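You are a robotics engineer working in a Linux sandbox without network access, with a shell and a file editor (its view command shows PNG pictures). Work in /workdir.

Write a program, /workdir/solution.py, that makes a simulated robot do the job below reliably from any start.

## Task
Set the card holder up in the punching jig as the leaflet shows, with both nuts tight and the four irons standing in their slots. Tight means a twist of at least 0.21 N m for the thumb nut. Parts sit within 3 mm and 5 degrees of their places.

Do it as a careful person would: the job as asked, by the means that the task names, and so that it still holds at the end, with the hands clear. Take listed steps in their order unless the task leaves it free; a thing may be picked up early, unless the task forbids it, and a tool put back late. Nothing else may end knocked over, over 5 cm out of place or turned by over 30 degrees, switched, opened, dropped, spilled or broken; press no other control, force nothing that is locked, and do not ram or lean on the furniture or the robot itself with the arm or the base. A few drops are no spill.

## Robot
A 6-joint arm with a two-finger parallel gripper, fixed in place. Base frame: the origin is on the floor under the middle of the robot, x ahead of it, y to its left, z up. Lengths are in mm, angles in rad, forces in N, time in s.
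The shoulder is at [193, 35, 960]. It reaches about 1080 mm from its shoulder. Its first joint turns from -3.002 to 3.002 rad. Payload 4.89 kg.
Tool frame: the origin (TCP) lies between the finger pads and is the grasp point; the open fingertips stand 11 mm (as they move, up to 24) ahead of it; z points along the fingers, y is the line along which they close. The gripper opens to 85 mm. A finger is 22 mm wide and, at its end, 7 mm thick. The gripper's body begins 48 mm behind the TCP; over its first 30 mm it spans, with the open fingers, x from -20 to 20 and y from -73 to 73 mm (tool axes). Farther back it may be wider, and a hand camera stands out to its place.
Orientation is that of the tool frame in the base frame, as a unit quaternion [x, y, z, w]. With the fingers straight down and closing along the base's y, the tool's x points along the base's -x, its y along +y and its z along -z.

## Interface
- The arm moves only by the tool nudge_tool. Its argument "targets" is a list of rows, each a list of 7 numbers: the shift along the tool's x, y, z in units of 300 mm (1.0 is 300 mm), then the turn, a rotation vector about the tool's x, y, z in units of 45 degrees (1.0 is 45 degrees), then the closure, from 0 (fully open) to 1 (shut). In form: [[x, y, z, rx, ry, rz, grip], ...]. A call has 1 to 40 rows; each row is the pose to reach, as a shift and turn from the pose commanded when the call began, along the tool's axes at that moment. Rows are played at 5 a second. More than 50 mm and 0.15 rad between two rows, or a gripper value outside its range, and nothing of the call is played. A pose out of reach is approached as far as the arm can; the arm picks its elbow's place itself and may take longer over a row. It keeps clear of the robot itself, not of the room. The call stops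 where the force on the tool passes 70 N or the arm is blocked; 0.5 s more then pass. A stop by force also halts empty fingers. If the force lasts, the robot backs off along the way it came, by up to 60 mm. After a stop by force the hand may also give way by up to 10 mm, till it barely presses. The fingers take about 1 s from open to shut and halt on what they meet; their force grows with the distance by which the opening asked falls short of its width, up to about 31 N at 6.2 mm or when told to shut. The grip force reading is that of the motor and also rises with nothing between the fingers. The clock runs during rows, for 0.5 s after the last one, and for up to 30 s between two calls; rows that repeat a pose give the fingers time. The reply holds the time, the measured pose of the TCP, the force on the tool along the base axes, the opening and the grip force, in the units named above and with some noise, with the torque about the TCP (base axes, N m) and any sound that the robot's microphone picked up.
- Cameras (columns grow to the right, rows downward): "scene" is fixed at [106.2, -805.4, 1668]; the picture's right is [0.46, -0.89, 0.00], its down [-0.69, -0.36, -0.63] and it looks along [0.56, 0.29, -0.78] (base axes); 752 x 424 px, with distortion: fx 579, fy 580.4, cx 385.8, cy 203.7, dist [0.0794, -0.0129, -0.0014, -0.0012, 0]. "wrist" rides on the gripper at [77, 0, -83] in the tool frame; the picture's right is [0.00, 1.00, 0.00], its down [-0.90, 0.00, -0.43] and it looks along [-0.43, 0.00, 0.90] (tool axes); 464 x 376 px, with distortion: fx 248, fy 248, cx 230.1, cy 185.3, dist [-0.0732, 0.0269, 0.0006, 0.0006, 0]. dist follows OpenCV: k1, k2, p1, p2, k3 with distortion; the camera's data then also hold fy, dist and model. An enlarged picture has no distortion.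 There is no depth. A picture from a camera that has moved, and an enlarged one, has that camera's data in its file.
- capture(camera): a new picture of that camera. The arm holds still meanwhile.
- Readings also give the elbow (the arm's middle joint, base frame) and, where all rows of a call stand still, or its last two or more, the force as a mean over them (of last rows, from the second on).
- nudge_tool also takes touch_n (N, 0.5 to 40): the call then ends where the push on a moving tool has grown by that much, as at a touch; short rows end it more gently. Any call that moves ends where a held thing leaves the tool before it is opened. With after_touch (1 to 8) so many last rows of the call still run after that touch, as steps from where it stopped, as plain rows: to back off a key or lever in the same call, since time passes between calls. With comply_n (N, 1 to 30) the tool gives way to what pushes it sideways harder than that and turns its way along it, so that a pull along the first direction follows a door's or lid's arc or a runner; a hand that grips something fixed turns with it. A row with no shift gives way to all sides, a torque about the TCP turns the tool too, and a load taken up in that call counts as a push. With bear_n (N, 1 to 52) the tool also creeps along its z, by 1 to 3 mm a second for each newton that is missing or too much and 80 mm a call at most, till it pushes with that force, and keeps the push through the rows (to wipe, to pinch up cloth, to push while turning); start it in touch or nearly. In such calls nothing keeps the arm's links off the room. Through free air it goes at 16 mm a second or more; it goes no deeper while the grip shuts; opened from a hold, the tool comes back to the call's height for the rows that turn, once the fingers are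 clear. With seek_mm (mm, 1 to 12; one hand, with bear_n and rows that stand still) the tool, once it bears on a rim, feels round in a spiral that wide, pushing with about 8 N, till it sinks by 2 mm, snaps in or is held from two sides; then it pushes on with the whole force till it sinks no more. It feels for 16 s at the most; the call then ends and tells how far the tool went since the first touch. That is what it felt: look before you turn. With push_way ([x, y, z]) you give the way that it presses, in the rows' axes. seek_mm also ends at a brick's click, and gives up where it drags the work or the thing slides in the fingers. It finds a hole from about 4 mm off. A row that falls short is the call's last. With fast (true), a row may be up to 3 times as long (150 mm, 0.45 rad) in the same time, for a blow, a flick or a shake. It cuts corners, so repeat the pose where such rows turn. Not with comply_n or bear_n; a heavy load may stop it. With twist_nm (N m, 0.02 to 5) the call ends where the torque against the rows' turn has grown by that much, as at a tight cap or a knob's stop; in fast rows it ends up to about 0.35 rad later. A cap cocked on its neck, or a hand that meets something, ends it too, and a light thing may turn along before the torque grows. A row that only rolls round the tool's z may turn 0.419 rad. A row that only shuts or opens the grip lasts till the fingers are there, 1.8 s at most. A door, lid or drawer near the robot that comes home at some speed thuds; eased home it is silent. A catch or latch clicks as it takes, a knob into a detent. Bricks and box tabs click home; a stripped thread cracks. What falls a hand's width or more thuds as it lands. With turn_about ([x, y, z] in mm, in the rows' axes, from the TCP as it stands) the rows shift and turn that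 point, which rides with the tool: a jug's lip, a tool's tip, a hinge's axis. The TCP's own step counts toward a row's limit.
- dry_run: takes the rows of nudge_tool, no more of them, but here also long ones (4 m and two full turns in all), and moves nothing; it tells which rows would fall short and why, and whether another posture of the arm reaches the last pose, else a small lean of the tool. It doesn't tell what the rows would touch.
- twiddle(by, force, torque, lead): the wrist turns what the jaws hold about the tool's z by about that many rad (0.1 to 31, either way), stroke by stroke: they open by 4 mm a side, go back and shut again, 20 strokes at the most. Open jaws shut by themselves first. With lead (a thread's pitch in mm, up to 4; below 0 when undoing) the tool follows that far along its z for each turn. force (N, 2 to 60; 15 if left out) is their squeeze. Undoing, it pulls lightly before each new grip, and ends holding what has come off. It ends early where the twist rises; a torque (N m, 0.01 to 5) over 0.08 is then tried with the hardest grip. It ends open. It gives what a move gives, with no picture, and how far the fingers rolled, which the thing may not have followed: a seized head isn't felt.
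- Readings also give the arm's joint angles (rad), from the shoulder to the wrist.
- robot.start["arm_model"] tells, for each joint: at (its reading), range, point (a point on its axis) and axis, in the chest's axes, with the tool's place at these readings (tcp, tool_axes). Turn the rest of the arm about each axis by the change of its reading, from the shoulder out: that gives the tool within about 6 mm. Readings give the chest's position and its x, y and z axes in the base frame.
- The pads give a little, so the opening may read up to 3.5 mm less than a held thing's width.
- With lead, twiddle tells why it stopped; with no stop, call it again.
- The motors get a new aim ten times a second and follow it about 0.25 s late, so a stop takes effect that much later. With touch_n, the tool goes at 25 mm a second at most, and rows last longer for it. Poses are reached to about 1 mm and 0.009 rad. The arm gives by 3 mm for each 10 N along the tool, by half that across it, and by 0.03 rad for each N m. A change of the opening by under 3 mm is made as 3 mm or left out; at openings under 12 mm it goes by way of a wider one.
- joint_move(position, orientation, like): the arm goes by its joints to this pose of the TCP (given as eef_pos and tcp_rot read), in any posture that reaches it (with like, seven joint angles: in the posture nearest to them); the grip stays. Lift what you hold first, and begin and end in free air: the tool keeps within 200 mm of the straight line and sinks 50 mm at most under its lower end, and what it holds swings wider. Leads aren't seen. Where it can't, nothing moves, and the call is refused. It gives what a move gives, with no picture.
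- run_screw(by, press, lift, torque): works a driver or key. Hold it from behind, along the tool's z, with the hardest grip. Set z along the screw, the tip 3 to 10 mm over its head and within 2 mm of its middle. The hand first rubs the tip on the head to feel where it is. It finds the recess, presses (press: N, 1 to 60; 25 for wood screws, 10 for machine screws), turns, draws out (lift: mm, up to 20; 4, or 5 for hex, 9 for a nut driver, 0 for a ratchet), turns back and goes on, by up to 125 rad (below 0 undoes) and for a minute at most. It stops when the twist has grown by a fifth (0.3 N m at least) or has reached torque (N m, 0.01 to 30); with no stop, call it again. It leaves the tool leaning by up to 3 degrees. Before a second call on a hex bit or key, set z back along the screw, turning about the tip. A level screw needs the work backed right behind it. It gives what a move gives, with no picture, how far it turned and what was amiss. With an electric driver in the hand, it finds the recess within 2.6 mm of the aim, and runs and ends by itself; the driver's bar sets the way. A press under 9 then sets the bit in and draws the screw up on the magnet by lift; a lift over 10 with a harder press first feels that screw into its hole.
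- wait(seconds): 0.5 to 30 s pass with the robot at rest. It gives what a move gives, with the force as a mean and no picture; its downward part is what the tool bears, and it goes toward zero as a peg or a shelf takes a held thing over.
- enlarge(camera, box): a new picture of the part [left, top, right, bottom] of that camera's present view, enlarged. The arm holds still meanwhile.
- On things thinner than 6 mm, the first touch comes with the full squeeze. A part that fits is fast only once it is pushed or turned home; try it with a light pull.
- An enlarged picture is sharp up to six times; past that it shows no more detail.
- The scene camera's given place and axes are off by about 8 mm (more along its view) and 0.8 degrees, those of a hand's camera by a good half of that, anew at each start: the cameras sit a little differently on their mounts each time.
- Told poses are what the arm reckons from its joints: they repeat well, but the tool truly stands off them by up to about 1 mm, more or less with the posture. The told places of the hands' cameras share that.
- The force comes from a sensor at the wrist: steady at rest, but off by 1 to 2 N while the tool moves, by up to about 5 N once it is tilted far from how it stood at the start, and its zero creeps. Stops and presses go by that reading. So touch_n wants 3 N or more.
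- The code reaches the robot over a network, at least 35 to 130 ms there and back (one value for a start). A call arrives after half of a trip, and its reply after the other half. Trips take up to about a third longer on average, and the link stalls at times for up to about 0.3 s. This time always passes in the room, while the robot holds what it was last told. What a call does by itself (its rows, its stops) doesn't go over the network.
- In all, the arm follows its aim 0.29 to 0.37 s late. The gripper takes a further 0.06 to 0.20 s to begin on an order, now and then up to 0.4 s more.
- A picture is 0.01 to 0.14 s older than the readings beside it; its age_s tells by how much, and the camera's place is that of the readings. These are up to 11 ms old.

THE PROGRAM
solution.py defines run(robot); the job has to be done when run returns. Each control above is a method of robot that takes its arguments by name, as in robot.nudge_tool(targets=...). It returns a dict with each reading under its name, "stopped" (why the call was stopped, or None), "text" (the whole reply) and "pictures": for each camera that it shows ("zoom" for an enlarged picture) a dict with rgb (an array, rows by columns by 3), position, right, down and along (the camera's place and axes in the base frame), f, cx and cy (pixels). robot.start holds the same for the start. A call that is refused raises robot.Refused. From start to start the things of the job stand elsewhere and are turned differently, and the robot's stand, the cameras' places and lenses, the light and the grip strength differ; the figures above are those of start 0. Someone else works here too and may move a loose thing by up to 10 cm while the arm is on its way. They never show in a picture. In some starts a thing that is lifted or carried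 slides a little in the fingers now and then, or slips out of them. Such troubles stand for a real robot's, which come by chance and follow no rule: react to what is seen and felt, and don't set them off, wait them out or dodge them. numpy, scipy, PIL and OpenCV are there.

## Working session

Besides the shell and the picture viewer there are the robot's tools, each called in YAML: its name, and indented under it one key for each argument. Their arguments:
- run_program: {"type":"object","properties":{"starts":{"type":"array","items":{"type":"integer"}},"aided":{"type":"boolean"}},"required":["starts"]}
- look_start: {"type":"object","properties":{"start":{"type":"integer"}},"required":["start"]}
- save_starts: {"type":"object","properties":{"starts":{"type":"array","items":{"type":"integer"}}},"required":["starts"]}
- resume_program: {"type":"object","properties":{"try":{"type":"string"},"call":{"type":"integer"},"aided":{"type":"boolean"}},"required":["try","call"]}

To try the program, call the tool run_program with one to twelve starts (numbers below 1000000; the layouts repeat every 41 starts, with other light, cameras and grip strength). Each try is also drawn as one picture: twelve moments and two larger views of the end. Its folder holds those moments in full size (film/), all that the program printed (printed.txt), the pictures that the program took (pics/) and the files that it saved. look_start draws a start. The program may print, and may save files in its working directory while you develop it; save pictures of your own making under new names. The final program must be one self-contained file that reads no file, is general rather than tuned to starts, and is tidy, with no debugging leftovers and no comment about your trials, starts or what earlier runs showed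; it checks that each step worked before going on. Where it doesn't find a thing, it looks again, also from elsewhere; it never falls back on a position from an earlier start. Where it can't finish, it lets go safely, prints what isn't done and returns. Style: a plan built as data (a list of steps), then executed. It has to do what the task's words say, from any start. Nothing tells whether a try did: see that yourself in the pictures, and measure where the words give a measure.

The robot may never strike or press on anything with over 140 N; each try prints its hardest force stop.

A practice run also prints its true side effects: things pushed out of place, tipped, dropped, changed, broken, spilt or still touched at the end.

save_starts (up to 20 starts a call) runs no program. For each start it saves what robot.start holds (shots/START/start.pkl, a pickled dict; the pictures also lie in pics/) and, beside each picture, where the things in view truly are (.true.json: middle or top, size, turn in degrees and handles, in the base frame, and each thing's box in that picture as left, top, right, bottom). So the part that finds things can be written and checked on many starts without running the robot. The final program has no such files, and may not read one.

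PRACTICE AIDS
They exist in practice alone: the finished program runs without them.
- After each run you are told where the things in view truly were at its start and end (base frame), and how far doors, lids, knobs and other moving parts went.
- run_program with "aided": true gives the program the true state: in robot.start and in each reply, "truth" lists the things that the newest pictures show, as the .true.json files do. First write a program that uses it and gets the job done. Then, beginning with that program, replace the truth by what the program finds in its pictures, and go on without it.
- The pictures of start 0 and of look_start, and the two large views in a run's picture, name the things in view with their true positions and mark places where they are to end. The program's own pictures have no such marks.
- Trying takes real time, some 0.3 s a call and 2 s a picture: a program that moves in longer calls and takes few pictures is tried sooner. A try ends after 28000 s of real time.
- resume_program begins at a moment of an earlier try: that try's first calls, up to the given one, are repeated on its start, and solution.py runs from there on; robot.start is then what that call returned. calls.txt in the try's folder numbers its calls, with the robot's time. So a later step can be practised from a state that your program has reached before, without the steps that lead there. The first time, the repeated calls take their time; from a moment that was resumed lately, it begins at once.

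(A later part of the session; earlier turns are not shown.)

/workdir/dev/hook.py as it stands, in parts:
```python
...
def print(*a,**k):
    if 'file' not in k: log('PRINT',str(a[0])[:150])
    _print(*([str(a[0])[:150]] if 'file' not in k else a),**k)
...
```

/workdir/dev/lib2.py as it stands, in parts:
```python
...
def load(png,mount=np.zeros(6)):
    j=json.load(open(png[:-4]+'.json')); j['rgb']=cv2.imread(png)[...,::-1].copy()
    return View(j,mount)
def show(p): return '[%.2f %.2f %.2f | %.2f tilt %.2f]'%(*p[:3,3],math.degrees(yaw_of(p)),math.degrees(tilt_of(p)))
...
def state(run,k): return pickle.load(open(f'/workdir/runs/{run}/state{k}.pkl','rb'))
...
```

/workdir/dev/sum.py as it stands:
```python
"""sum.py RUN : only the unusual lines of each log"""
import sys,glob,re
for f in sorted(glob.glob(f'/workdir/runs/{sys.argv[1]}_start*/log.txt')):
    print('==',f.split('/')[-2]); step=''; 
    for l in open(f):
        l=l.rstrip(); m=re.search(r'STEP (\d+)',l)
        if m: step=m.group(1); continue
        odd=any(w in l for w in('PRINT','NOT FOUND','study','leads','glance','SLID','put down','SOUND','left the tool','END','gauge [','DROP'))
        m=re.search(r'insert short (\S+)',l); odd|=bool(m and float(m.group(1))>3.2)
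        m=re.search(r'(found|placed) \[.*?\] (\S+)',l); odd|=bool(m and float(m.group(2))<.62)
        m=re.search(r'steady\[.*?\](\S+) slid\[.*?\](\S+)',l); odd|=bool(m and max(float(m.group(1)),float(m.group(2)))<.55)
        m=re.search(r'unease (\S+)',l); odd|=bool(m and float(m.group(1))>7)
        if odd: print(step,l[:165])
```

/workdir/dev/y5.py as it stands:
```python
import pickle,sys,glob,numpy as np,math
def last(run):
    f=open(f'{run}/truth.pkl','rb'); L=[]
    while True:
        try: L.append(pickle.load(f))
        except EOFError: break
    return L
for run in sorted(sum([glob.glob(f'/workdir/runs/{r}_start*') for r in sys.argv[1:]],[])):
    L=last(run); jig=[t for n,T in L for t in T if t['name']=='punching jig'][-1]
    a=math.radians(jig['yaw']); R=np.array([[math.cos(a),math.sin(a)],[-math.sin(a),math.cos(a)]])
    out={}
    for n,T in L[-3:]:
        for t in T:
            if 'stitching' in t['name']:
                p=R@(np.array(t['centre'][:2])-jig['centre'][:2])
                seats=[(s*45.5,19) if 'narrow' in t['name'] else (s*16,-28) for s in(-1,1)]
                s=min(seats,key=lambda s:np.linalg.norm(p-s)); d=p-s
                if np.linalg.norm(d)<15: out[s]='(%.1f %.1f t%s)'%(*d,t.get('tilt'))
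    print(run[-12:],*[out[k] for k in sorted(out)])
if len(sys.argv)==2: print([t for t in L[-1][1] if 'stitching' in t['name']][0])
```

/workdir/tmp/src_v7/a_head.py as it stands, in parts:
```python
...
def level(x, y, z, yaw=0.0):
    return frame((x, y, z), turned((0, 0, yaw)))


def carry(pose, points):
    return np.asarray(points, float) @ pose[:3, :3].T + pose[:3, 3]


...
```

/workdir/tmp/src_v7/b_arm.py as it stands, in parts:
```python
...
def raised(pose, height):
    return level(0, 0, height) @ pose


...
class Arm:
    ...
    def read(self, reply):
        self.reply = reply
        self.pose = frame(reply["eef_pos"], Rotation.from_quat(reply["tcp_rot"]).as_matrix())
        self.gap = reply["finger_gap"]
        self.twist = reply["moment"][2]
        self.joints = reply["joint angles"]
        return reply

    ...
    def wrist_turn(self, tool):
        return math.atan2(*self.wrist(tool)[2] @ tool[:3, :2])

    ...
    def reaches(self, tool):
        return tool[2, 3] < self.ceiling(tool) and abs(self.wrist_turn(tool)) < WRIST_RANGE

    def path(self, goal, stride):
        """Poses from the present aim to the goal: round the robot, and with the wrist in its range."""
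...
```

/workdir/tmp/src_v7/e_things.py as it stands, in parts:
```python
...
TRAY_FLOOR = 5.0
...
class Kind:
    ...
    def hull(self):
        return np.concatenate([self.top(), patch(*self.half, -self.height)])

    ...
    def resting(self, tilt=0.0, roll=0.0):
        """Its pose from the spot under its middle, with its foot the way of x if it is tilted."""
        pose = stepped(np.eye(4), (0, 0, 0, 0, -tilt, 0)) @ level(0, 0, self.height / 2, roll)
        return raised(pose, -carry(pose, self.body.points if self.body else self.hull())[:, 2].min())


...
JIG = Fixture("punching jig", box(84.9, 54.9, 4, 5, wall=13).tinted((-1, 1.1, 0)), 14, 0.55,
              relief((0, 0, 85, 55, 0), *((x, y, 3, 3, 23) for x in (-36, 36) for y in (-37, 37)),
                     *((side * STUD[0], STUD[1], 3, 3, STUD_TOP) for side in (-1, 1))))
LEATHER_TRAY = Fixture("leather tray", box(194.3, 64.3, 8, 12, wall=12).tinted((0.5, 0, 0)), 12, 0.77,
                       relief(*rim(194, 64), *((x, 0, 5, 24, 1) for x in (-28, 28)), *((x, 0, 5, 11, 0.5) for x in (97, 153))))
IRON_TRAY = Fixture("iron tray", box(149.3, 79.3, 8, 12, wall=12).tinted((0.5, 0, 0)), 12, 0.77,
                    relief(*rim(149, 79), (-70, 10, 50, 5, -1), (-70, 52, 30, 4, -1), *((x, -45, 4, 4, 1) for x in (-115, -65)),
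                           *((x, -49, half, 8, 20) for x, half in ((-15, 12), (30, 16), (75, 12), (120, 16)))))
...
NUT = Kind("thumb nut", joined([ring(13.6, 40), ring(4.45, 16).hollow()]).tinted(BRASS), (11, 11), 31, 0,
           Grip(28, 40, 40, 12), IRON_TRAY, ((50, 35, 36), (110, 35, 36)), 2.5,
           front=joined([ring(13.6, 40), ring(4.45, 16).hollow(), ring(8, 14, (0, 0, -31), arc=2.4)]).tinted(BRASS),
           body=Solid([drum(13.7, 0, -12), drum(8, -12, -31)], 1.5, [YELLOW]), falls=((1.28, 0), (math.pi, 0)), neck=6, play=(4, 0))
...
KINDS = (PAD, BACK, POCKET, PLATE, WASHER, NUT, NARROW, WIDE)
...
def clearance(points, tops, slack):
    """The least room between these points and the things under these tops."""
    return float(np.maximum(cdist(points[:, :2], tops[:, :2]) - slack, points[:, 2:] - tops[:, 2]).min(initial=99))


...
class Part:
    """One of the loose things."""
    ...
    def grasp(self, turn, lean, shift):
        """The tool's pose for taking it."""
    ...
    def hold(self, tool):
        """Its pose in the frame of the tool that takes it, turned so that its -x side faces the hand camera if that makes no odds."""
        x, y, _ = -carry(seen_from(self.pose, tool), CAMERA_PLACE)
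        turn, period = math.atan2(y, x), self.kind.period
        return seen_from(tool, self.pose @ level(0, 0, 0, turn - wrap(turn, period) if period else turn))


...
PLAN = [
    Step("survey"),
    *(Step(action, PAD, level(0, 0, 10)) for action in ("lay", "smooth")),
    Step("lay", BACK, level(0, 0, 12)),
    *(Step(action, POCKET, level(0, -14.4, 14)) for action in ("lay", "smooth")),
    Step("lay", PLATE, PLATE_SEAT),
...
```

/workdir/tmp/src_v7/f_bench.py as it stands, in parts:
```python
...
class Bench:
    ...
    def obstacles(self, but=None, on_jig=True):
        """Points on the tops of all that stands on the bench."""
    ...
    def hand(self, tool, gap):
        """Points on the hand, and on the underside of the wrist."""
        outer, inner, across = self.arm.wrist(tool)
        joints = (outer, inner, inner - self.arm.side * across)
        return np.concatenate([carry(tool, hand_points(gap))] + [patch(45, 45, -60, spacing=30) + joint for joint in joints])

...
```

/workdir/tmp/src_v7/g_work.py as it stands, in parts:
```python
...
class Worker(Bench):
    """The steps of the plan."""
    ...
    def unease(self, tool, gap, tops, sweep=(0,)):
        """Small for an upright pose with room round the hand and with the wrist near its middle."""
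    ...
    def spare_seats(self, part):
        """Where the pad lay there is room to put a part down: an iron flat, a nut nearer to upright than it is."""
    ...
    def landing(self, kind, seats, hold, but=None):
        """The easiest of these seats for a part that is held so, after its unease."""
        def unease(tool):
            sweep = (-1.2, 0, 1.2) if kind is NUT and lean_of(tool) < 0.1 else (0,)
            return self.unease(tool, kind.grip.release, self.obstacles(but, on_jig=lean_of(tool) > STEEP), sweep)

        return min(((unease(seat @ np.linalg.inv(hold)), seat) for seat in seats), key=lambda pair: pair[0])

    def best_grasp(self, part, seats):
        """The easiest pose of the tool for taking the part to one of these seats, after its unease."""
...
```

```bash
cd /workdir && awk '/STEP 9 /,/STEP 13 /' runs/052_start228/log.txt | cut -c1-200 | head -120
```

```text
252  404s STEP 9 start the left thumb nut (real 492s)
252  404s  grasp unease 2.2 lean 0.12 wrist 1.0
258  413s  found [714.3 -632.1 785.9 y-93.5 t0.0] 0.69 T[-1.3 -0.9  0.1] y1 t0
262  421s SLIDE injected 4.4
268  428s  held SLID steady 0.39 drop 4.5 ahead 0.5 best 0.71 gap 27.2 T[-0.8  0.2 -0.1] y15 t1
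274  439s  insert short -1.1 [0.6 0.1] [0.1, 0.0, -1.8]
277  442s  placed [-0.7 0.6 0.0 y0.0 t0.0] 0.76 T[ 0.4 -1.1 -0.6] y15 t0
277  442s STEP 10 run down the left thumb nut (real 529s)
280  445s  glance punching jig 0.75 [-0.4 -0.1 40.1 y-0.3 t0.0]
281  445s  nut rise 3.6 0.71 0.68 0.68
292  523s  nut rise 1.0 0.69 0.69 0.69
292  523s STEP 11 start the right thumb nut (real 652s)
292  523s  grasp unease 4.7 lean 0.24 wrist 0.7
299  533s  found [710.3 -691.6 786.2 y-93.5 t0.0] 0.80 T[-0.3 -1.4 -0.2] y1 t0
304  542s    STOP nudge_tool stopped in row 5: the held thing left the tool; the commanded pose is  [710.5, -687.8, 868.2]
304  542s PRINT start the right thumb nut: the arm stopped: stopped in row 5: the held thing left the tool; the commanded pose is now the measured one
315  557s  study [710.3 -691.6 786.2 y-93.5 t0.0] -> no [729.6 -708.2 782.8 y-98.2 t7.5] 0.17 T[-34.2  18.7  -5.9] y-8 t73
322  562s  leads 694,-687,t73 694,-686,t73 686,-685,t180
329  570s  study [679.4 -683.4 774.3 y-13.8 t73.3] -> OK [681.4 -682.7 771.7 y-21.4 t70.9] 0.58 T[-1.   0.1  0.4] y-85 t73
329  570s  grasp unease 14.5 lean 0.75 wrist 2.6
329  570s  grasp unease 12.0 lean 0.60 wrist -0.6
332  577s  found [681.4 -682.7 771.7 y-21.4 t70.9] 0.80 T[-1.   0.1  0.4] y-85 t73
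334  582s PRINT start the right thumb nut: the fingers met something on their way down
344  595s  study [681.4 -682.7 771.7 y-21.4 t70.9] -> OK [681.3 -682.9 772.0 y-21.2 t69.9] 0.67 T[-0.9  0.1  0.3] y-85 t73
344  595s  grasp unease 22.0 lean 0.75 wrist 2.6
344  595s  grasp unease 20.1 lean 0.60 wrist -0.6
348  604s  found [681.3 -682.9 772.0 y-21.2 t69.9] 0.80 T[-0.9  0.1  0.3] y-85 t73
350  608s PRINT start the right thumb nut: the fingers met something on their way down
360  622s  study [681.3 -682.9 772.0 y-21.2 t69.9] -> OK [681.4 -682.5 772.7 y-21.7 t69.6] 0.64 T[-0.9 -0.2 -0.3] y-84 t73
360  622s  grasp unease 30.3 lean 0.75 wrist 2.6
360  622s  grasp unease 27.9 lean 0.60 wrist -0.6
364  631s  found [681.4 -682.5 772.7 y-21.7 t69.6] 0.80 T[-0.9 -0.2 -0.3] y-84 t73
366  635s PRINT start the right thumb nut: the fingers met something on their way down
377  650s  study [681.4 -682.5 772.7 y-21.7 t69.6] -> OK [681.2 -682.7 772.4 y-22.1 t68.9] 0.66 T[-0.7  0.1  0.2] y-84 t73
377  650s  grasp unease 38.3 lean 0.75 wrist 2.6
377  650s  grasp unease 35.8 lean 0.60 wrist -0.6
380  656s  found [681.2 -682.7 772.4 y-22.1 t68.9] 0.80 T[-0.7  0.1  0.2] y-84 t73
382  661s PRINT start the right thumb nut: the fingers met something on their way down
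393  676s  study [681.2 -682.7 772.4 y-22.1 t68.9] -> OK [681.1 -682.8 771.4 y-21.6 t71.9] 0.58 T[-0.9  0.1  0.4] y-84 t73
393  676s  grasp unease 46.0 lean 0.75 wrist 2.6
393  676s  grasp unease 44.2 lean 0.60 wrist -0.6
396  683s  found [681.1 -682.8 771.4 y-21.6 t71.9] 0.80 T[-0.9  0.1  0.4] y-84 t73
398  687s PRINT start the right thumb nut: the fingers met something on their way down
417  712s  study [680.7 -683.1 770.7 y-21.0 t72.3] -> OK [680.9 -683.2 773.0 y-20.4 t67.5] 0.78 T[-0.4  0.1 -0.1] y-86 t73
417  712s  study [681.1 -682.8 771.4 y-21.6 t71.9] -> OK [680.9 -683.2 773.0 y-20.4 t67.5] 0.78 T[-0.4  0.1 -0.1] y-86 t73
417  712s  grasp unease 54.1 lean 0.75 wrist 2.5
417  712s  grasp unease 51.7 lean 0.60 wrist -0.6
419  717s  found [680.9 -683.2 773.0 y-20.4 t67.5] 0.80 T[-0.4  0.1 -0.1] y-86 t73
421  722s PRINT start the right thumb nut: the fingers met something on their way down
432  737s  study [680.9 -683.2 773.0 y-20.4 t67.5] -> OK [680.9 -682.7 772.6 y-22.0 t69.0] 0.67 T[-0.3 -0.  -0.1] y-84 t73
432  737s  grasp unease 62.3 lean 0.75 wrist 2.6
432  737s  grasp unease 59.7 lean 0.60 wrist -0.6
434  742s  found [680.9 -682.7 772.6 y-22.0 t69.0] 0.80 T[-0.3 -0.  -0.1] y-84 t73
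436  747s PRINT start the right thumb nut: the fingers met something on their way down
447  762s  study [680.9 -682.7 772.6 y-22.0 t69.0] -> OK [681.2 -682.8 772.5 y-22.3 t68.5] 0.67 T[-1.6  0.   0.2] y-84 t73
447  762s  grasp unease 70.1 lean 0.75 wrist 2.6
447  762s  grasp unease 67.9 lean 0.60 wrist -0.6
450  769s  found [681.2 -682.8 772.5 y-22.3 t68.5] 0.80 T[-1.6  0.   0.2] y-84 t73
452  774s PRINT start the right thumb nut: the fingers met something on their way down
463  788s  study [681.2 -682.8 772.5 y-22.3 t68.5] -> OK [680.9 -682.5 773.1 y-22.7 t68.1] 0.63 T[-1.3 -0.2 -0.3] y-83 t73
463  788s  grasp unease 78.4 lean 0.75 wrist 2.6
463  788s  grasp unease 75.7 lean 0.60 wrist -0.6
466  795s  found [680.9 -682.5 773.1 y-22.7 t68.1] 0.80 T[-1.3 -0.2 -0.3] y-83 t73
469  801s PRINT start the right thumb nut: the fingers met something on their way down
480  816s  study [680.9 -682.5 773.1 y-22.7 t68.1] -> OK [679.8 -682.9 770.9 y-21.1 t75.9] 0.62 T[-1.  -0.  -0.1] y-85 t73
480  816s  grasp unease 86.7 lean 0.90 wrist 2.6
480  816s  grasp unease 84.5 lean 0.60 wrist -0.6
483  822s  found [679.8 -682.9 770.9 y-21.1 t75.9] 0.80 T[-1.  -0.  -0.1] y-85 t73
485  827s PRINT start the right thumb nut: the fingers met something on their way down
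496  842s  study [679.8 -682.9 770.9 y-21.1 t75.9] -> OK [680.2 -682.8 772.8 y-22.1 t69.6] 0.62 T[-0.8  0.  -0.4] y-84 t73
496  842s  grasp unease 94.4 lean 0.75 wrist 2.6
496  842s  grasp unease 92.0 lean 0.60 wrist -0.6
499  849s  found [680.2 -682.8 772.8 y-22.1 t69.6] 0.80 T[-0.8  0.  -0.4] y-84 t73
501  854s PRINT start the right thumb nut: the fingers met something on their way down
503  857s PRINT FAILED STEP
504  860s STEP 12 run down the right thumb nut (real 884s)
509  867s PRINT run down the right thumb nut: the nut is not on its stud
514  873s PRINT run down the right thumb nut: the nut is not on its stud
519  878s PRINT run down the right thumb nut: the nut is not on its stud
524  884s PRINT run down the right thumb nut: the nut is not on its stud
529  889s PRINT run down the right thumb nut: the nut is not on its stud
534  895s PRINT run down the right thumb nut: the nut is not on its stud
539  900s PRINT run down the right thumb nut: the nut is not on its stud
544  906s PRINT run down the right thumb nut: the nut is not on its stud
549  912s PRINT run down the right thumb nut: the nut is not on its stud
554  918s PRINT run down the right thumb nut: the nut is not on its stud
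559  923s PRINT run down the right thumb nut: the nut is not on its stud
564  929s PRINT run down the right thumb nut: the nut is not on its stud
566  932s PRINT FAILED STEP
567  934s STEP 13 screw home the left thumb nut (real 936s)
```

```bash
cd /workdir && python3 dev/sum.py 052 | grep -v "nut is not on its stud" | cut -c1-170 | head -120; python3 dev/y5.py 052
```

```text
== 052_start206
6 137  227s SLIDE injected 2.2
6 143  234s  held SLID steady 0.55 drop 2.1 ahead 0.1 best 0.92 gap 19.6 T[ 0.7  0.9 -3.5] y-0 t0
9 218  351s SLIDE injected 6.7
9 224  359s  held SLID steady 0.31 drop 7.7 ahead -0.0 best 0.70 gap 26.8 T[-0.1  0.9 -0. ] y-15 t1
19 443  941s  gauge [0.7 0.1 0.0 y0.2 t0.0] -> [0.4 -0.2 0.0 y-0.0 t0.0] jig [0.0 0.3 0.0 y0.3 t0.0] 0.58 0.83 T[ 0.7  1.  -0.4] y-0 t0 T[ 0.9  0.4 -2.4] y-0 t0
20 451  955s SLIDE injected 17.6
20 456  962s  held SLID steady 0.61 drop 20.2 ahead 0.2 best 1.00 gap 7.9 T[0.1 1.3 0.2] y0 t0
20 471  986s DROP at row 31
21 482 1008s    STOP nudge_tool INJECTED: the held thing left the tool [687.2, -356.1, 957.6]
21 482 1008s PRINT stand the right narrow stitching iron: the arm stopped: INJECTED: the held thing left the tool
21 490 1018s  study [688.1 -356.6 881.4 y0.1 t0.0] -> OK [688.8 -360.0 881.3 y-0.1 t1.8] 0.94 T[ 0.2  1.3 -0.4] y0 t2
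22 497 1031s SLIDE injected 15.6
22 502 1038s  held SLID steady 0.64 drop 17.2 ahead 0.3 best 0.75 gap 7.9 T[0.9 1.  0.5] y-0 t1
23 533 1088s SLIDE injected 14.6
23 538 1096s  held SLID steady 0.31 drop 15.3 ahead 0.1 best 0.88 gap 7.9 T[0.7 1.  0.2] y-0 t1
23 551 1119s END real 1545s
== 052_start209
6 143  243s SLIDE injected 0.6
9 206  346s  glance iron tray 0.56 [-3.0 1.4 0.0 y0.1 t0.0]
9 215  361s SLIDE injected 1.6
19 433  978s  gauge [-0.1 -0.2 0.0 y-0.0 t0.0] -> [-0.4 -0.2 0.0 y-0.2 t0.0] jig [0.3 0.5 0.0 y0.2 t0.0] 0.76 0.84 T[1.  0.7 0. ] y0 t0 T[ 0.3  0.9 -2. ] y-0 t0
20 440  990s SLIDE injected 18.3
20 445  998s  held SLID steady 0.65 drop 18.0 ahead 0.2 best 0.92 gap 8.0 T[ 0.6  0.1 -1.3] y0 t1
20 468 1034s DROP at row 38
21 483 1065s    STOP nudge_tool INJECTED: the held thing left the tool [687.3, -347.9, 958.0]
21 483 1065s    SOUND heard: thud
21 483 1065s PRINT stand the right narrow stitching iron: the arm stopped: INJECTED: the held thing left the tool
21 491 1076s  study [687.0 -347.4 881.0 y81.8 t0.0] -> OK [689.1 -348.7 881.6 y81.5 t0.8] 0.99 T[-0.4  0.7 -0.6] y-1 t2
22 500 1094s SLIDE injected 9.6
22 505 1101s  held SLID steady 0.59 drop 11.4 ahead 0.0 best 0.93 gap 8.0 T[-0.5  1.4  0.8] y0 t0
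23 524 1133s SLIDE injected 5.8
23 530 1143s  held SLID steady 0.77 drop 6.4 ahead 0.8 best 0.93 gap 8.0 T[ 0.2  1.  -0. ] y-0 t0
23 544 1168s END real 1632s
== 052_start213
6 145  246s SLIDE injected 3.8
6 149  252s  glance punching jig 0.32 [0.2 0.2 0.0 y0.4 t0.0]
6 150  252s  held SLID steady 0.36 drop 3.9 ahead 0.2 best 0.81 gap 19.5 T[ 0.3  0.2 -2.7] y-0 t0
6 158  267s  insert short 5.9 [0.4 0.2] [-0.3, -0.2, -1.8]
6 164  274s  glance punching jig 0.34 [0.0 0.1 0.0 y-0.0 t0.0]
9 234  385s SLIDE injected 7.2
9 240  393s  held SLID steady 0.35 drop 8.4 ahead 0.1 best 0.67 gap 26.7 T[ 0.4 -0.4  1.5] y-15 t0
19 459  972s  gauge [-0.1 0.3 0.0 y-0.1 t0.0] -> [-0.1 0.1 0.0 y0.3 t0.0] jig [0.2 -0.0 0.0 y-0.5 t0.0] 0.88 0.81 T[-0.1  0.7  0.3] y0 t0 T[ 0.   0.6 -1.7] y-0 t0
20 467  987s SLIDE injected 14.7
20 472  994s  held SLID steady 0.47 drop 14.3 ahead 0.0 best 1.00 gap 8.1 T[-0.1  0.6 -0. ] y-0 t1
20 490 1022s DROP at row 29
21 499 1043s    STOP nudge_tool INJECTED: the held thing left the tool [261.0, 719.4, 990.3]
21 499 1043s PRINT stand the right narrow stitching iron: the arm stopped: INJECTED: the held thing left the tool
21 507 1053s  study [262.6 719.2 880.7 y99.8 t0.0] -> OK [259.1 718.6 881.0 y100.2 t2.1] 0.98 T[ 0.   0.  -0.1] y-0 t2
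22 514 1066s SLIDE injected 14.7
22 519 1073s  held SLID steady 0.72 drop 15.1 ahead 0.0 best 0.85 gap 8.1 T[0.2 0.1 0.1] y0 t1
23 546 1117s SLIDE injected 13.2
23 551 1125s  held SLID steady 0.67 drop 14.2 ahead -0.1 best 0.98 gap 8.1 T[ 0.2 -0.1  1. ] y-0 t1
23 564 1149s END real 1546s
== 052_start217
6 128  201s SLIDE injected 4.9
6 133  207s  held SLID steady 0.29 drop 4.5 ahead -0.3 best 0.90 gap 19.5 T[-1.1 -0.4 -3.1] y-1 t0
9 203  309s SLIDE injected 3.1
9 208  316s  held SLID steady 0.46 drop 3.0 ahead 0.1 best 0.66 gap 26.9 T[-1.2 -0.5 -0.1] y-16 t0
19 434  901s  gauge [-0.1 -0.5 0.0 y-0.2 t0.0] -> [-0.3 -0.2 0.0 y-0.1 t0.0] jig [0.4 -0.4 0.0 y0.0 t0.0] 0.78 0.81 T[-0.9 -0.2  0. ] y0 t0 T[-0.7 -0.5 -2. ] y-1 t0
20 441  913s SLIDE injected 14.4
20 446  918s  held SLID steady 0.61 drop 13.3 ahead -0.0 best 0.98 gap 8.0 T[-0.4  0.3 -1.5] y0 t1
20 458  937s DROP at row 12
21 466  952s    STOP nudge_tool INJECTED: the held thing left the tool [550.5, 535.1, 991.5]
21 466  952s PRINT stand the right narrow stitching iron: the arm stopped: INJECTED: the held thing left the tool
21 474  961s  study [550.0 534.9 860.1 y-4.1 t0.0] -> OK [550.7 529.7 860.2 y-4.4 t4.2] 0.98 T[-0.8 -0.5 -0.3] y0 t4
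22 507 1014s SLIDE injected 11.3
22 512 1020s  held SLID steady 0.79 drop 11.3 ahead -0.1 best 0.96 gap 8.0 T[ 0.1  0.3 -1. ] y-1 t0
23 536 1058s SLIDE injected 4.2
23 541 1066s  held SLID steady 0.77 drop 4.7 ahead -0.0 best 0.83 gap 8.0 T[ 0.  -0.3  0.2] y0 t0
23 557 1092s END real 1550s
== 052_start221
3  86  142s  held SLID steady 0.54 drop -0.9 ahead 0.3 best 0.78 gap 68.0 T[ 0.3 -0.3 -0.5] y-0 t0
6 138  227s SLIDE injected 3.1
6 143  234s  glance punching jig 0.36 [0.9 0.4 0.0 y-0.1 t0.0]
6 144  234s  held SLID steady 0.40 drop 3.1 ahead -0.4 best 0.82 gap 19.6 T[-0.4 -0.2 -1.8] y-0 t0
9 214  343s SLIDE injected 2.9
9 225  360s  insert short 7.2 [0.1 0.1] [0.9, 0.0, 0.4]
9 234  370s  insert short 6.9 [-0.   0.2] [0.2, 0.1, 0.4]
9 241  378s  insert short 6.8 [-0.4  0.1] [0.4, -0.1, 0.3]
19 479  967s  gauge [0.0 0.3 0.0 y0.1 t0.0] -> [-0.3 0.1 0.0 y0.0 t0.0] jig [-0.0 0.1 0.0 y0.1 t0.0] 0.86 0.63 T[ 0.4 -0.5  0. ] y0 t0 T[ 0.6  0.3 -2. ] y0 t0
20 487  981s SLIDE injected 18.0
20 492  987s  held SLID steady 0.57 drop 17.0 ahead 0.0 best 0.89 gap 8.0 T[ 0.   0.8 -1.3] y0 t1
20 503 1004s DROP at row 5
21 513 1024s    STOP nudge_tool INJECTED: the held thing left the tool [834.3, -21.1, 890.2]
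21 513 1024s PRINT stand the right narrow stitching iron: the arm stopped: INJECTED: the held thing left the tool
21 521 1033s  study [834.6 -20.6 860.2 y-48.5 t0.0] -> OK [833.1 -22.8 860.5 y-47.0 t1.1] 0.92 T[ 1.4 -0.1 -0.5] y0 t2
22 560 1099s SLIDE injected 8.4
22 565 1106s  held SLID steady 0.58 drop 8.8 ahead 0.0 best 0.93 gap 8.0 T[ 0.3 -0.3 -0.2] y0 t1
23 596 1155s SLIDE injected 14.7
23 601 1163s  held SLID steady 0.56 drop 15.8 ahead -0.0 best 0.95 gap 8.0 T[0.3 0.5 0.8] y-0 t1
23 625 1202s END real 1639s
== 052_start228
1  45   76s    STOP nudge_tool stopped in row 5: the held thing left the tool; the commanded pose is  [790.9, 53.2, 831.3]
1  45   76s PRINT lay the punching pad: the arm stopped: stopped in row 5: the held thing left the tool; the commanded pose is now the measured one
1  53   88s  study [750.7 147.3 765.0 y-94.8 t0.0] -> no [769.0 118.5 777.2 y-114.2 t21.9] 0.34 T[  0.   -4.6 -12.6] y5 t4
1  59   92s  leads 768,113,t0 784,154,t0
1  64   97s  study [768.3 112.8 767.8 y72.2 t0.0] -> OK [768.8 111.7 767.9 y70.6 t3.8] 0.84 T[-0.1  0.3 -2.9] y0 t4
1  64   97s  grasp unease 9.6 lean 0.07 wrist -1.3
3 104  166s  glance leather tray 0.37 [-2.5 1.0 0.0 y-0.1 t0.0]
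3 106  170s  NOT FOUND [734.1 22.5 764.8 y-96.8 t0.0] 0.84 T[-38.1   5.5  -4.8] y-17 t4
3 112  177s  study [734.1 22.5 764.8 y-96.8 t0.0] -> OK [696.4 28.3 764.1 y-114.3 t4.2] 0.91 T[-0.4 -0.2 -4.1] y0 t4
3 112  177s  grasp unease 8.1 lean 0.48 wrist -1.5
3 125  199s  glance punching jig 0.11 [0.0 -0.2 0.0 y0.1 t0.0]
6 191  309s SLIDE injected 4.1
6 196  317s  glance punching jig 0.26 [-0.4 -0.9 0.0 y0.1 t0.0]
6 197  317s  held SLID steady 0.32 drop 4.9 ahead 0.5 best 0.55 gap 19.6 T[-0.8  0.  -1.1] y0 t0
9 262  421s SLIDE injected 4.4
9 268  428s  held SLID steady 0.39 drop 4.5 ahead 0.5 best 0.71 gap 27.2 T[-0.8  0.2 -0.1] y15 t1
10 280  445s  glance punching jig 0.75 [-0.4 -0.1 40.1 y-0.3 t0.0]
11 304  542s    STOP nudge_tool stopped in row 5: the held thing left the tool; the commanded pose is  [710.5, -687.8, 868.2]
11 304  542s PRINT start the right thumb nut: the arm stopped: stopped in row 5: the held thing left the tool; the commanded pose is now the measured one
11 315  557s  study [710.3 -691.6 786.2 y-93.5 t0.0] -> no [729.6 -708.2 782.8 y-98.2 t7.5] 0.17 T[-34.2  18.7  -5.9] y-8 t73
11 322  562s  leads 694,-687,t73 694,-686,t73 686,-685,t180
11 329  570s  study [679.4 -683.4 774.3 y-13.8 t73.3] -> OK [681.4 -682.7 771.7 y-21.4 t70.9] 0.58 T[-1.   0.1  0.4] y-85 t73
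11 329  570s  grasp unease 14.5 lean 0.75 wrist 2.6
11 329  570s  grasp unease 12.0 lean 0.60 wrist -0.6
11 334  582s PRINT start the right thumb nut: the fingers met something on their way down
11 344  595s  study [681.4 -682.7 771.7 y-21.4 t70.9] -> OK [681.3 -682.9 772.0 y-21.2 t69.9] 0.67 T[-0.9  0.1  0.3] y-85 t73
11 344  595s  grasp unease 22.0 lean 0.75 wrist 2.6
052_start206 (-0.5 0.0 t1) (1.0 1.0 t2) (1.0 1.0 t1) (1.5 -0.0 t2)
052_start209 (0.4 -0.1 t2) (-0.5 1.5 t2) (-1.1 0.8 t1) (0.5 -1.4 t2)
052_start213 (2.1 -0.2 t2) (0.6 -1.8 t2) (0.2 -1.3 t2) (-1.6 -0.3 t2)
052_start217 (1.1 1.2 t2) (-1.4 1.4 t1) (-1.0 1.3 t1) (1.0 -0.0 t1)
052_start221 (1.0 0.1 t3) (-0.3 -1.0 t2) (-1.2 -1.0 t2) (0.5 0.1 t2)
052_start228 (-1.1 -0.3 t2) (-0.0 0.1 t1) (0.7 0.4 t1) (-1.2 -0.4 t3)
{'name': 'narrow stitching iron', 'centre': [772.0, -313.0, 828.0], 'size': [14.0, 8.0, 105.0], 'yaw': -114.0, 'tilt': 3, 'foot_top_z': [776.0, 881.0]}
```

```bash
cd /workdir && sed -n '326,352p' runs/052_start228/calls.txt | cut -c1-420; ls runs/052_start228 | head -50; ls runs/052_start228/pics | sed -n '1,400p' | tr '\n' ' ' | cut -c1-2500; cat dev/z13.py
```

```text
326 567.9 s nudge_tool
327 569.0 s nudge_tool
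328 570.1 s nudge_tool
329 570.3 s enlarge
330 574.2 s nudge_tool
331 575.3 s nudge_tool
332 577.1 s nudge_tool
333 578.2 s nudge_tool
334 581.8 s nudge_tool
335 583.3 s nudge_tool
336 585.1 s nudge_tool
337 586.8 s nudge_tool
338 589.9 s nudge_tool
339 591.1 s nudge_tool
340 592.2 s nudge_tool
341 592.3 s enlarge
342 594.1 s nudge_tool
343 595.2 s nudge_tool
344 595.4 s enlarge
345 597.9 s nudge_tool
346 601.0 s nudge_tool
347 602.2 s nudge_tool
348 603.9 s nudge_tool
349 605.0 s nudge_tool
350 608.5 s nudge_tool
351 610.1 s nudge_tool
352 611.8 s nudge_tool
calls.txt
film
film.png
log.txt
pics
printed.txt
solution.py
state0.pkl
state1.pkl
state10.pkl
state11.pkl
state12.pkl
state13.pkl
state14.pkl
state15.pkl
state16.pkl
state17.pkl
state18.pkl
state19.pkl
state2.pkl
state20.pkl
state21.pkl
state22.pkl
state23.pkl
state3.pkl
state4.pkl
state5.pkl
state6.pkl
state7.pkl
state8.pkl
state9.pkl
truth.pkl
000_scene.json 000_scene.png 000_wrist.json 000_wrist.png 001_scene.json 001_scene.png 005_zoom.json 005_zoom.png 006_scene.json 006_scene.png 010_zoom.json 010_zoom.png 011_scene.json 011_scene.png 014_zoom.json 014_zoom.png 018_zoom.json 018_zoom.png 021_zoom.json 021_zoom.png 025_zoom.json 025_zoom.png 030_zoom.json 030_zoom.png 034_zoom.json 034_zoom.png 038_zoom.json 038_zoom.png 048_zoom.json 048_zoom.png 062_zoom.json 062_zoom.png 066_zoom.json 066_zoom.png 070_zoom.json 070_zoom.png 071_zoom.json 071_zoom.png 072_zoom.json 072_zoom.png 073_zoom.json 073_zoom.png 076_zoom.json 076_zoom.png 079_zoom.json 079_zoom.png 083_zoom.json 083_zoom.png 097_zoom.json 097_zoom.png 098_zoom.json 098_zoom.png 1000_zoom.json 1000_zoom.png 1003_zoom.json 1003_zoom.png 1013_zoom.json 1013_zoom.png 1014_zoom.json 1014_zoom.png 1015_zoom.json 1015_zoom.png 1016_zoom.json 1016_zoom.png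 1019_zoom.json 1019_zoom.png 1022_zoom.json 1022_zoom.png 1035_zoom.json 1035_zoom.png 1038_zoom.json 1038_zoom.png 1060_zoom.json 1060_zoom.png 1063_zoom.json 1063_zoom.png 1078_zoom.json 1078_zoom.png 1079_zoom.json 1079_zoom.png 107_zoom.json 107_zoom.png 1082_zoom.json 1082_zoom.png 1083_zoom.json 1083_zoom.png 108_zoom.json 108_zoom.png 1095_zoom.json 1095_zoom.png 1098_zoom.json 1098_zoom.png 1107_zoom.json 1107_zoom.png 1108_zoom.json 1108_zoom.png 1111_zoom.json 1111_zoom.png 1112_zoom.json 1112_zoom.png 1119_zoom.json 1119_zoom.png 1122_zoom.json 1122_zoom.png 1125_zoom.json 1125_zoom.png 1137_zoom.json 1137_zoom.png 1138_zoom.json 1138_zoom.png 1141_zoom.json 1141_zoom.png 1142_zoom.json 1142_zoom.png 1152_zoom.json 1152_zoom.png 1153_zoom.json 1153_zoom.png 1156_zoom.json 1156_zoom.png 1157_zoom.json 1157_zoom.png 1163_zoom.json 1163_zoom.png 1164_zoom.json 1164_zoom.png 1167_zoom.json 1167_zoom.png 1168_zoom.json 1168_zoom.png 1175_zoom.json 1175_zoom.png 1176_zoom.json 1176_zoom.png 1177_zoom.json 1177_zoom.png 126_zoom.json 126_zoom.png 127_zoom.json 127_zoom.png 130_zoom.json 130_zoom.png 133_zoom.json 133_zoom.png 136_zoom.json 136_zoom.png 140_zoom.json 140_zoom.png 151_zoom.json 151_zoom.png 156_zoom.json 156_zoom.png 160_zoom.json 160_zoom.png 176_zoom.json 176_zoom.png 180_zoom.json 180_zoom.png 189_zoom.json 189_zoom.png 190_zoom.json 190_zoom.png 202_zoom.json 202_zoom.png 203_zoom.json 203_zoom.png 218_zoom.json 218_zoom.png 220_zoom.json 220_zoom.png 230_zoom.json 230_zoom.png 231_zoom.json 231_zoom.png 238_zoom.json 238_zoom.png 241_zoom.json 241_zoom.png 243_zoo
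exec(open('/workdir/dev/lib2.py').read())
run=sys.argv[1]
ims=[cv2.resize(bgr(pic(run,int(c)),c),(464,376)) for c in sys.argv[2:]]
while len(ims)%4: ims.append(ims[0]*0)
cv2.imwrite('tmp/z1.png',np.vstack([np.hstack(ims[i:i+4]) for i in range(0,len(ims),4)]))
```

```bash
cd /workdir && cat dev/lib2.py; python3 dev/z13.py 052_start228 315 319 320 321 322 326 329 341 && sed -n '305,329p' runs/052_start228/calls.txt | grep -n enlarge
```

```text
import pickle,json,glob,time,sys,os

exec(''.join(open(f).read() for f in sorted(glob.glob('/workdir/src/[a-z]_*.py'))))
def view_of(d):
    v=View.__new__(View); v.__dict__.update(d); v.rgb=v.rgb.astype(np.float32); return v
def load(png,mount=np.zeros(6)):
    j=json.load(open(png[:-4]+'.json')); j['rgb']=cv2.imread(png)[...,::-1].copy()
    return View(j,mount)
def show(p): return '[%.2f %.2f %.2f | %.2f tilt %.2f]'%(*p[:3,3],math.degrees(yaw_of(p)),math.degrees(tilt_of(p)))
CAM=frame((77,0,-83),np.array([[0,1,0],[-.903,0,-.43],[-.43,0,.903]]).T)
def draw(v,outl,pose,im=None,col=(0,255,0)):
    if im is None: im=np.ascontiguousarray(v.rgb[...,::-1]).astype(np.uint8)
    for p in v.project(carry(pose,outl.seen(carry(np.linalg.inv(pose),v.eye)).points)): cv2.circle(im,(int(p[0]*16),int(p[1]*16)),12,col,-1,cv2.LINE_AA,4)
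    return im
def plan(v,T,x,z,half=75,cell=.4,y=0):
    s=np.arange(-half,half,cell); X,Y=np.meshgrid(s+x,y-s)
    px=v.project(carry(T,np.stack([X,Y,0*X+z],-1))); im=np.ascontiguousarray(v.sample(px)[...,::-1]).astype(np.uint8)
    for g in range(-200,201,10):
        c=int((g-x+half)/cell); r=int((half-g+y)/cell)
        if 0<=c<im.shape[1]: cv2.line(im,(c,0),(c,6),(0,255,0),1); (g%20==0) and cv2.putText(im,str(g),(c-8,16),0,.3,(0,255,0))
        if 0<=r<im.shape[0]: cv2.line(im,(0,r),(6,r),(0,255,0),1); (g%20==0) and cv2.putText(im,str(g),(8,r+3),0,.3,(0,255,0))
    return im
import re
def zooms(run):
    calls=[int(l.split()[0]) for l in open(f'/workdir/runs/{run}/calls.txt') if 'enlarge' in l]
    fs=sorted(glob.glob(f'/workdir/runs/{run}/pics/*_zoom.png'),key=lambda x:int(os.path.basename(x).split('_')[0]))
    assert len(calls)==len(fs),(len(calls),len(fs)); return dict(zip(calls,fs))
def state(run,k): return pickle.load(open(f'/workdir/runs/{run}/state{k}.pkl','rb'))
def pic(run,call):
    z=zooms(run); return load(z[max(c for c in z if c<=call)],state(run,1)['mount'])
def bgr(v,text=''):
    im=np.ascontiguousarray(v.rgb[...,::-1]).astype(np.uint8); cv2.putText(im,text,(4,14),0,.5,(0,255,0)); return im
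7:311 552.6 s enlarge
11:315 556.7 s enlarge
15:319 561.6 s enlarge
16:320 561.9 s enlarge
17:321 562.2 s enlarge
18:322 562.5 s enlarge
21:325 566.1 s enlarge
25:329 570.3 s enlarge
```

View /workdir/tmp/z1.png

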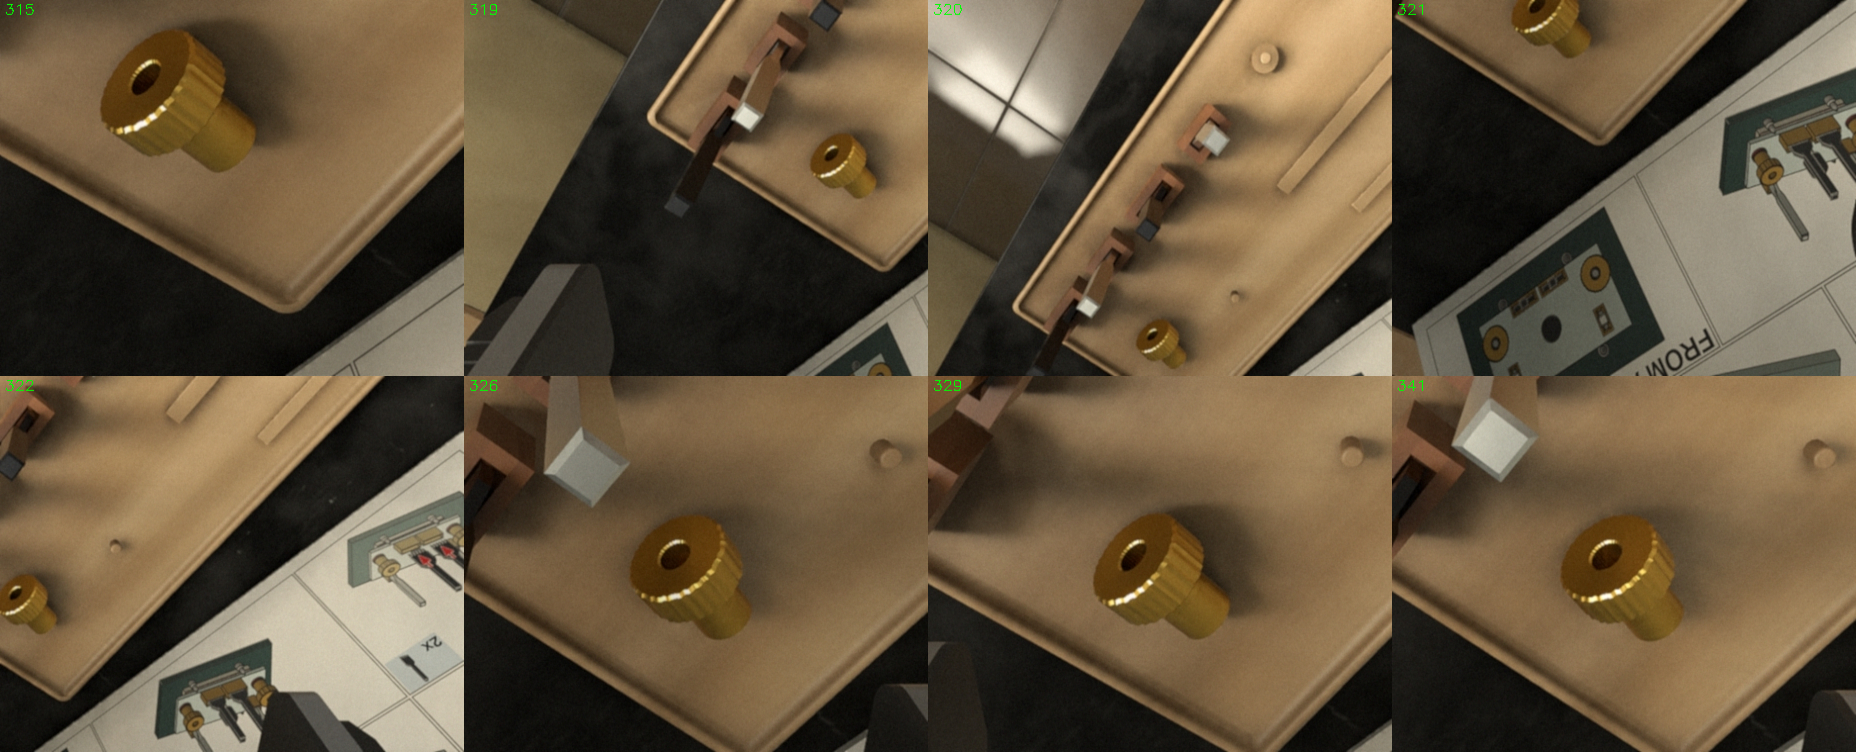

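```bash
cd /workdir && cat > dev/off.py <<'E'
exec(open('/workdir/dev/lib2.py').read())
class FakeRobot:
    class Refused(Exception): pass
def worker(run,k):
    st=state(run,k); r=FakeRobot()
    s0=pickle.load(open(sorted(glob.glob('/workdir/shots/*/start.pkl'))[0],'rb'))
    s0['arm_model']=st['model']; r.start=s0
    s=Worker(r)
    s.mount,s.table,s.leaflet=st['mount'],st['table'],st['leaflet']; s.plate_shift=st['shift']
    s.places={f:st['places'][f.name] for f in (JIG,LEATHER_TRAY,IRON_TRAY)}; s.loose=[Part(KINDS[i],*p) for i,*p in st['loose']]; s.seated=[PLAN[i] for i in st['seated']]
    return s
E
cat > dev/q1.py <<'E'
exec(open('/workdir/dev/off.py').read())
s=worker('052_start228',11)
print(s.arm.axis, [ (p.kind.name,show(p.pose)) for p in s.loose])
part=[p for p in s.loose if p.kind is NUT][0]
# lying pose
for yaw in (-21,):
    part.pose=level(694,-687.5,755,math.radians(yaw))@NUT.resting(1.28,0); part.astray=True; print(show(part.pose))
    spare=s.spare_seats(part); tops=s.obstacles(but=part)
    for turn in (0,math.pi):
        for lean in np.arange(-1.05,.7,.15):
            tool=part.grasp(turn,lean,0); hold=part.hold(tool)
            pts=s.hand(tool,40); 
            irons=np.concatenate([carry(p.pose,p.kind.hull()) for p in s.loose if p is not part])
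            print('turn %.1f lean %.2f unease %.1f irons %.1f leaflet %.1f wrist %.1f landing %.1f'%(turn,lean,s.unease(tool,40,tops),clearance(pts,irons,5),clearance(pts,s.leaflet,5),s.arm.wrist_turn(tool),s.landing(NUT,spare,hold,part)[0]))
E
ls shots | head -3; python3 dev/q1.py
```

```text
0
1
10
[60.1  0. ] [('thumb nut', '[708.06 -692.56 785.80 | -93.52 tilt 0.00]'), ('narrow stitching iron', '[631.90 -562.64 859.80 | -93.52 tilt 0.00]'), ('narrow stitching iron', '[626.37 -652.47 859.80 | -93.52 tilt 0.00]'), ('wide stitching iron', '[629.14 -607.55 859.80 | -93.52 tilt 0.00]'), ('wide stitching iron', '[623.61 -697.38 859.80 | -93.52 tilt 0.00]')]
[680.14 -682.18 771.52 | -21.00 tilt 73.34]
turn 0.0 lean -1.05 unease 100.0 irons 27.0 leaflet -4.7 wrist -0.3 landing 100.0
turn 0.0 lean -0.90 unease 100.0 irons 28.1 leaflet -4.1 wrist -0.3 landing 100.0
turn 0.0 lean -0.75 unease 100.0 irons 29.0 leaflet -1.4 wrist -0.4 landing 94.5
turn 0.0 lean -0.60 unease 100.0 irons 27.6 leaflet 0.3 wrist -0.5 landing 75.3
turn 0.0 lean -0.45 unease 100.0 irons 15.3 leaflet 21.3 wrist -0.5 landing 55.2
turn 0.0 lean -0.30 unease 100.0 irons 8.5 leaflet 35.9 wrist -0.5 landing 34.7
turn 0.0 lean -0.15 unease 100.0 irons -0.8 leaflet 36.9 wrist -0.6 landing 14.7
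turn 0.0 lean 0.00 unease 100.0 irons -3.5 leaflet 38.0 wrist -0.6 landing 6.4
turn 0.0 lean 0.15 unease 10.3 irons -4.4 leaflet 36.5 wrist -0.6 landing 3.9
turn 0.0 lean 0.30 unease 9.8 irons -2.8 leaflet 35.4 wrist -0.6 landing 2.9
turn 0.0 lean 0.45 unease 10.4 irons -3.4 leaflet 34.6 wrist -0.6 landing 2.1
turn 0.0 lean 0.60 unease 10.8 irons -3.2 leaflet 33.9 wrist -0.6 landing 1.4
turn 3.1 lean -1.05 unease 14.2 irons -2.9 leaflet 31.5 wrist 2.7 landing 0.2
turn 3.1 lean -0.90 unease 13.7 irons -3.8 leaflet 32.3 wrist 2.6 landing 0.4
turn 3.1 lean -0.75 unease 13.1 irons -4.2 leaflet 33.3 wrist 2.6 landing 0.8
turn 3.1 lean -0.60 unease 12.0 irons -3.2 leaflet 33.9 wrist 2.5 landing 1.4
turn 3.1 lean -0.45 unease 11.3 irons -2.9 leaflet 34.6 wrist 2.5 landing 9.9
turn 3.1 lean -0.30 unease 10.9 irons -2.8 leaflet 35.4 wrist 2.5 landing 19.9
turn 3.1 lean -0.15 unease 9.1 irons 0.6 leaflet 31.0 wrist 2.5 landing 29.5
turn 3.1 lean 0.00 unease 100.0 irons 5.8 leaflet 15.4 wrist 2.5 landing 38.8
turn 3.1 lean 0.15 unease 100.0 irons 17.3 leaflet 1.1 wrist 2.6 landing 48.1
turn 3.1 lean 0.30 unease 100.0 irons 31.0 leaflet -1.8 wrist 2.6 landing 84.7
turn 3.1 lean 0.45 unease 100.0 irons 30.3 leaflet -1.4 wrist 2.6 landing 64.6
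turn 3.1 lean 0.60 unease 100.0 irons 29.6 leaflet -4.8 wrist 2.7 landing 76.1
```

```bash
cd /workdir && cat > dev/q2.py <<'E'
exec(open('/workdir/dev/off.py').read())
runs=sorted(os.path.basename(r) for r in glob.glob('/workdir/runs/0[45]*_start*') if os.path.exists(r+'/state11.pkl') and os.path.basename(r)[:3] in ('048','051','052'))
rng=np.random.default_rng(0); print(len(runs))
res=[]
for run in runs:
    try: s=worker(run,11)
    except Exception as e: print(run,e); continue
    part=[p for p in s.loose if p.kind is NUT][0]; tray=s.places[IRON_TRAY]
    spare=None
    for n in range(8):
        while True:
            x,y=rng.choice((50,110))+rng.normal(0,25),35+rng.normal(0,25)
            if abs(x)<130 and -25<y<62: break
        part.pose=tray@level(x,y,TRAY_FLOOR-12,rng.uniform(0,6.28))@NUT.resting(1.28,0); part.astray=True
        spare=s.spare_seats(part); tops=s.obstacles(but=part)
        u,tool=s.best_grasp(part,spare)
        def room(tool):
            return clearance(s.hand(tool,40),tops,5) if s.arm.reaches(raised(tool,70)) else -99
        land=s.landing(NUT,spare,part.hold(tool),part)[0]
        a=max(room(part.grasp(t,l,0)) for t in (0,math.pi) for l in np.arange(-1.05,.7,.15) if s.unease(part.grasp(t,l,0),40,np.zeros((0,3)))<5 or l==0)
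        b=max(room(part.grasp(t+d,l,0)) for t in (0,math.pi) for d in (-.4,0,.4) for l in np.arange(-.6,.7,.15))
        c=max(room(part.grasp(t,l,0)) for t in np.arange(0,6.2,math.pi/6) for l in np.arange(-.6,.7,.15))
        res.append((room(tool),land,a,b,c))
    print(run,np.round(np.array(res[-8:])[:,[0,2,3,4]].min(0),1),flush=True)
res=np.array(res); print('share room<2',(res[:,[0,2,3,4]]<2).mean(0),'landing>9',(res[:,1]>9).mean())
E
time python3 dev/q2.py
```

```text
14
051_start166 [-3.4 -3.4 -2.9 -0.8]
051_start170 [-4.2  8.5 11.1 14.4]
051_start175 [-4.   2.2 14.1 16. ]
051_start179 [-4.2 -3.5 -3.2  3.2]
051_start183 [-3.6  6.6 11.4 14.6]
051_start186 [-3.8 -2.7  0.5 13.1]
051_start190 [-3.4  0.8  4.8 11.8]
051_start192 [-4.4  1.1  9.1 11.8]
052_start206 [-2.9 -1.5  6.4 12.6]
052_start209 [-3.  -0.1  1.2  8. ]
052_start213 [-4.6 -0.4  9.  11.7]
052_start217 [-4.1  2.7 11.6 15.1]
052_start221 [-4.  -0.5  0.  13. ]
052_start228 [-4.3 -2.9 -0.3  3.3]
share room<2 [0.58035714 0.17857143 0.08928571 0.00892857] landing>9 0.09821428571428571
real	0m57.629s
user	0m42.213s
sys	0m15.587s
```

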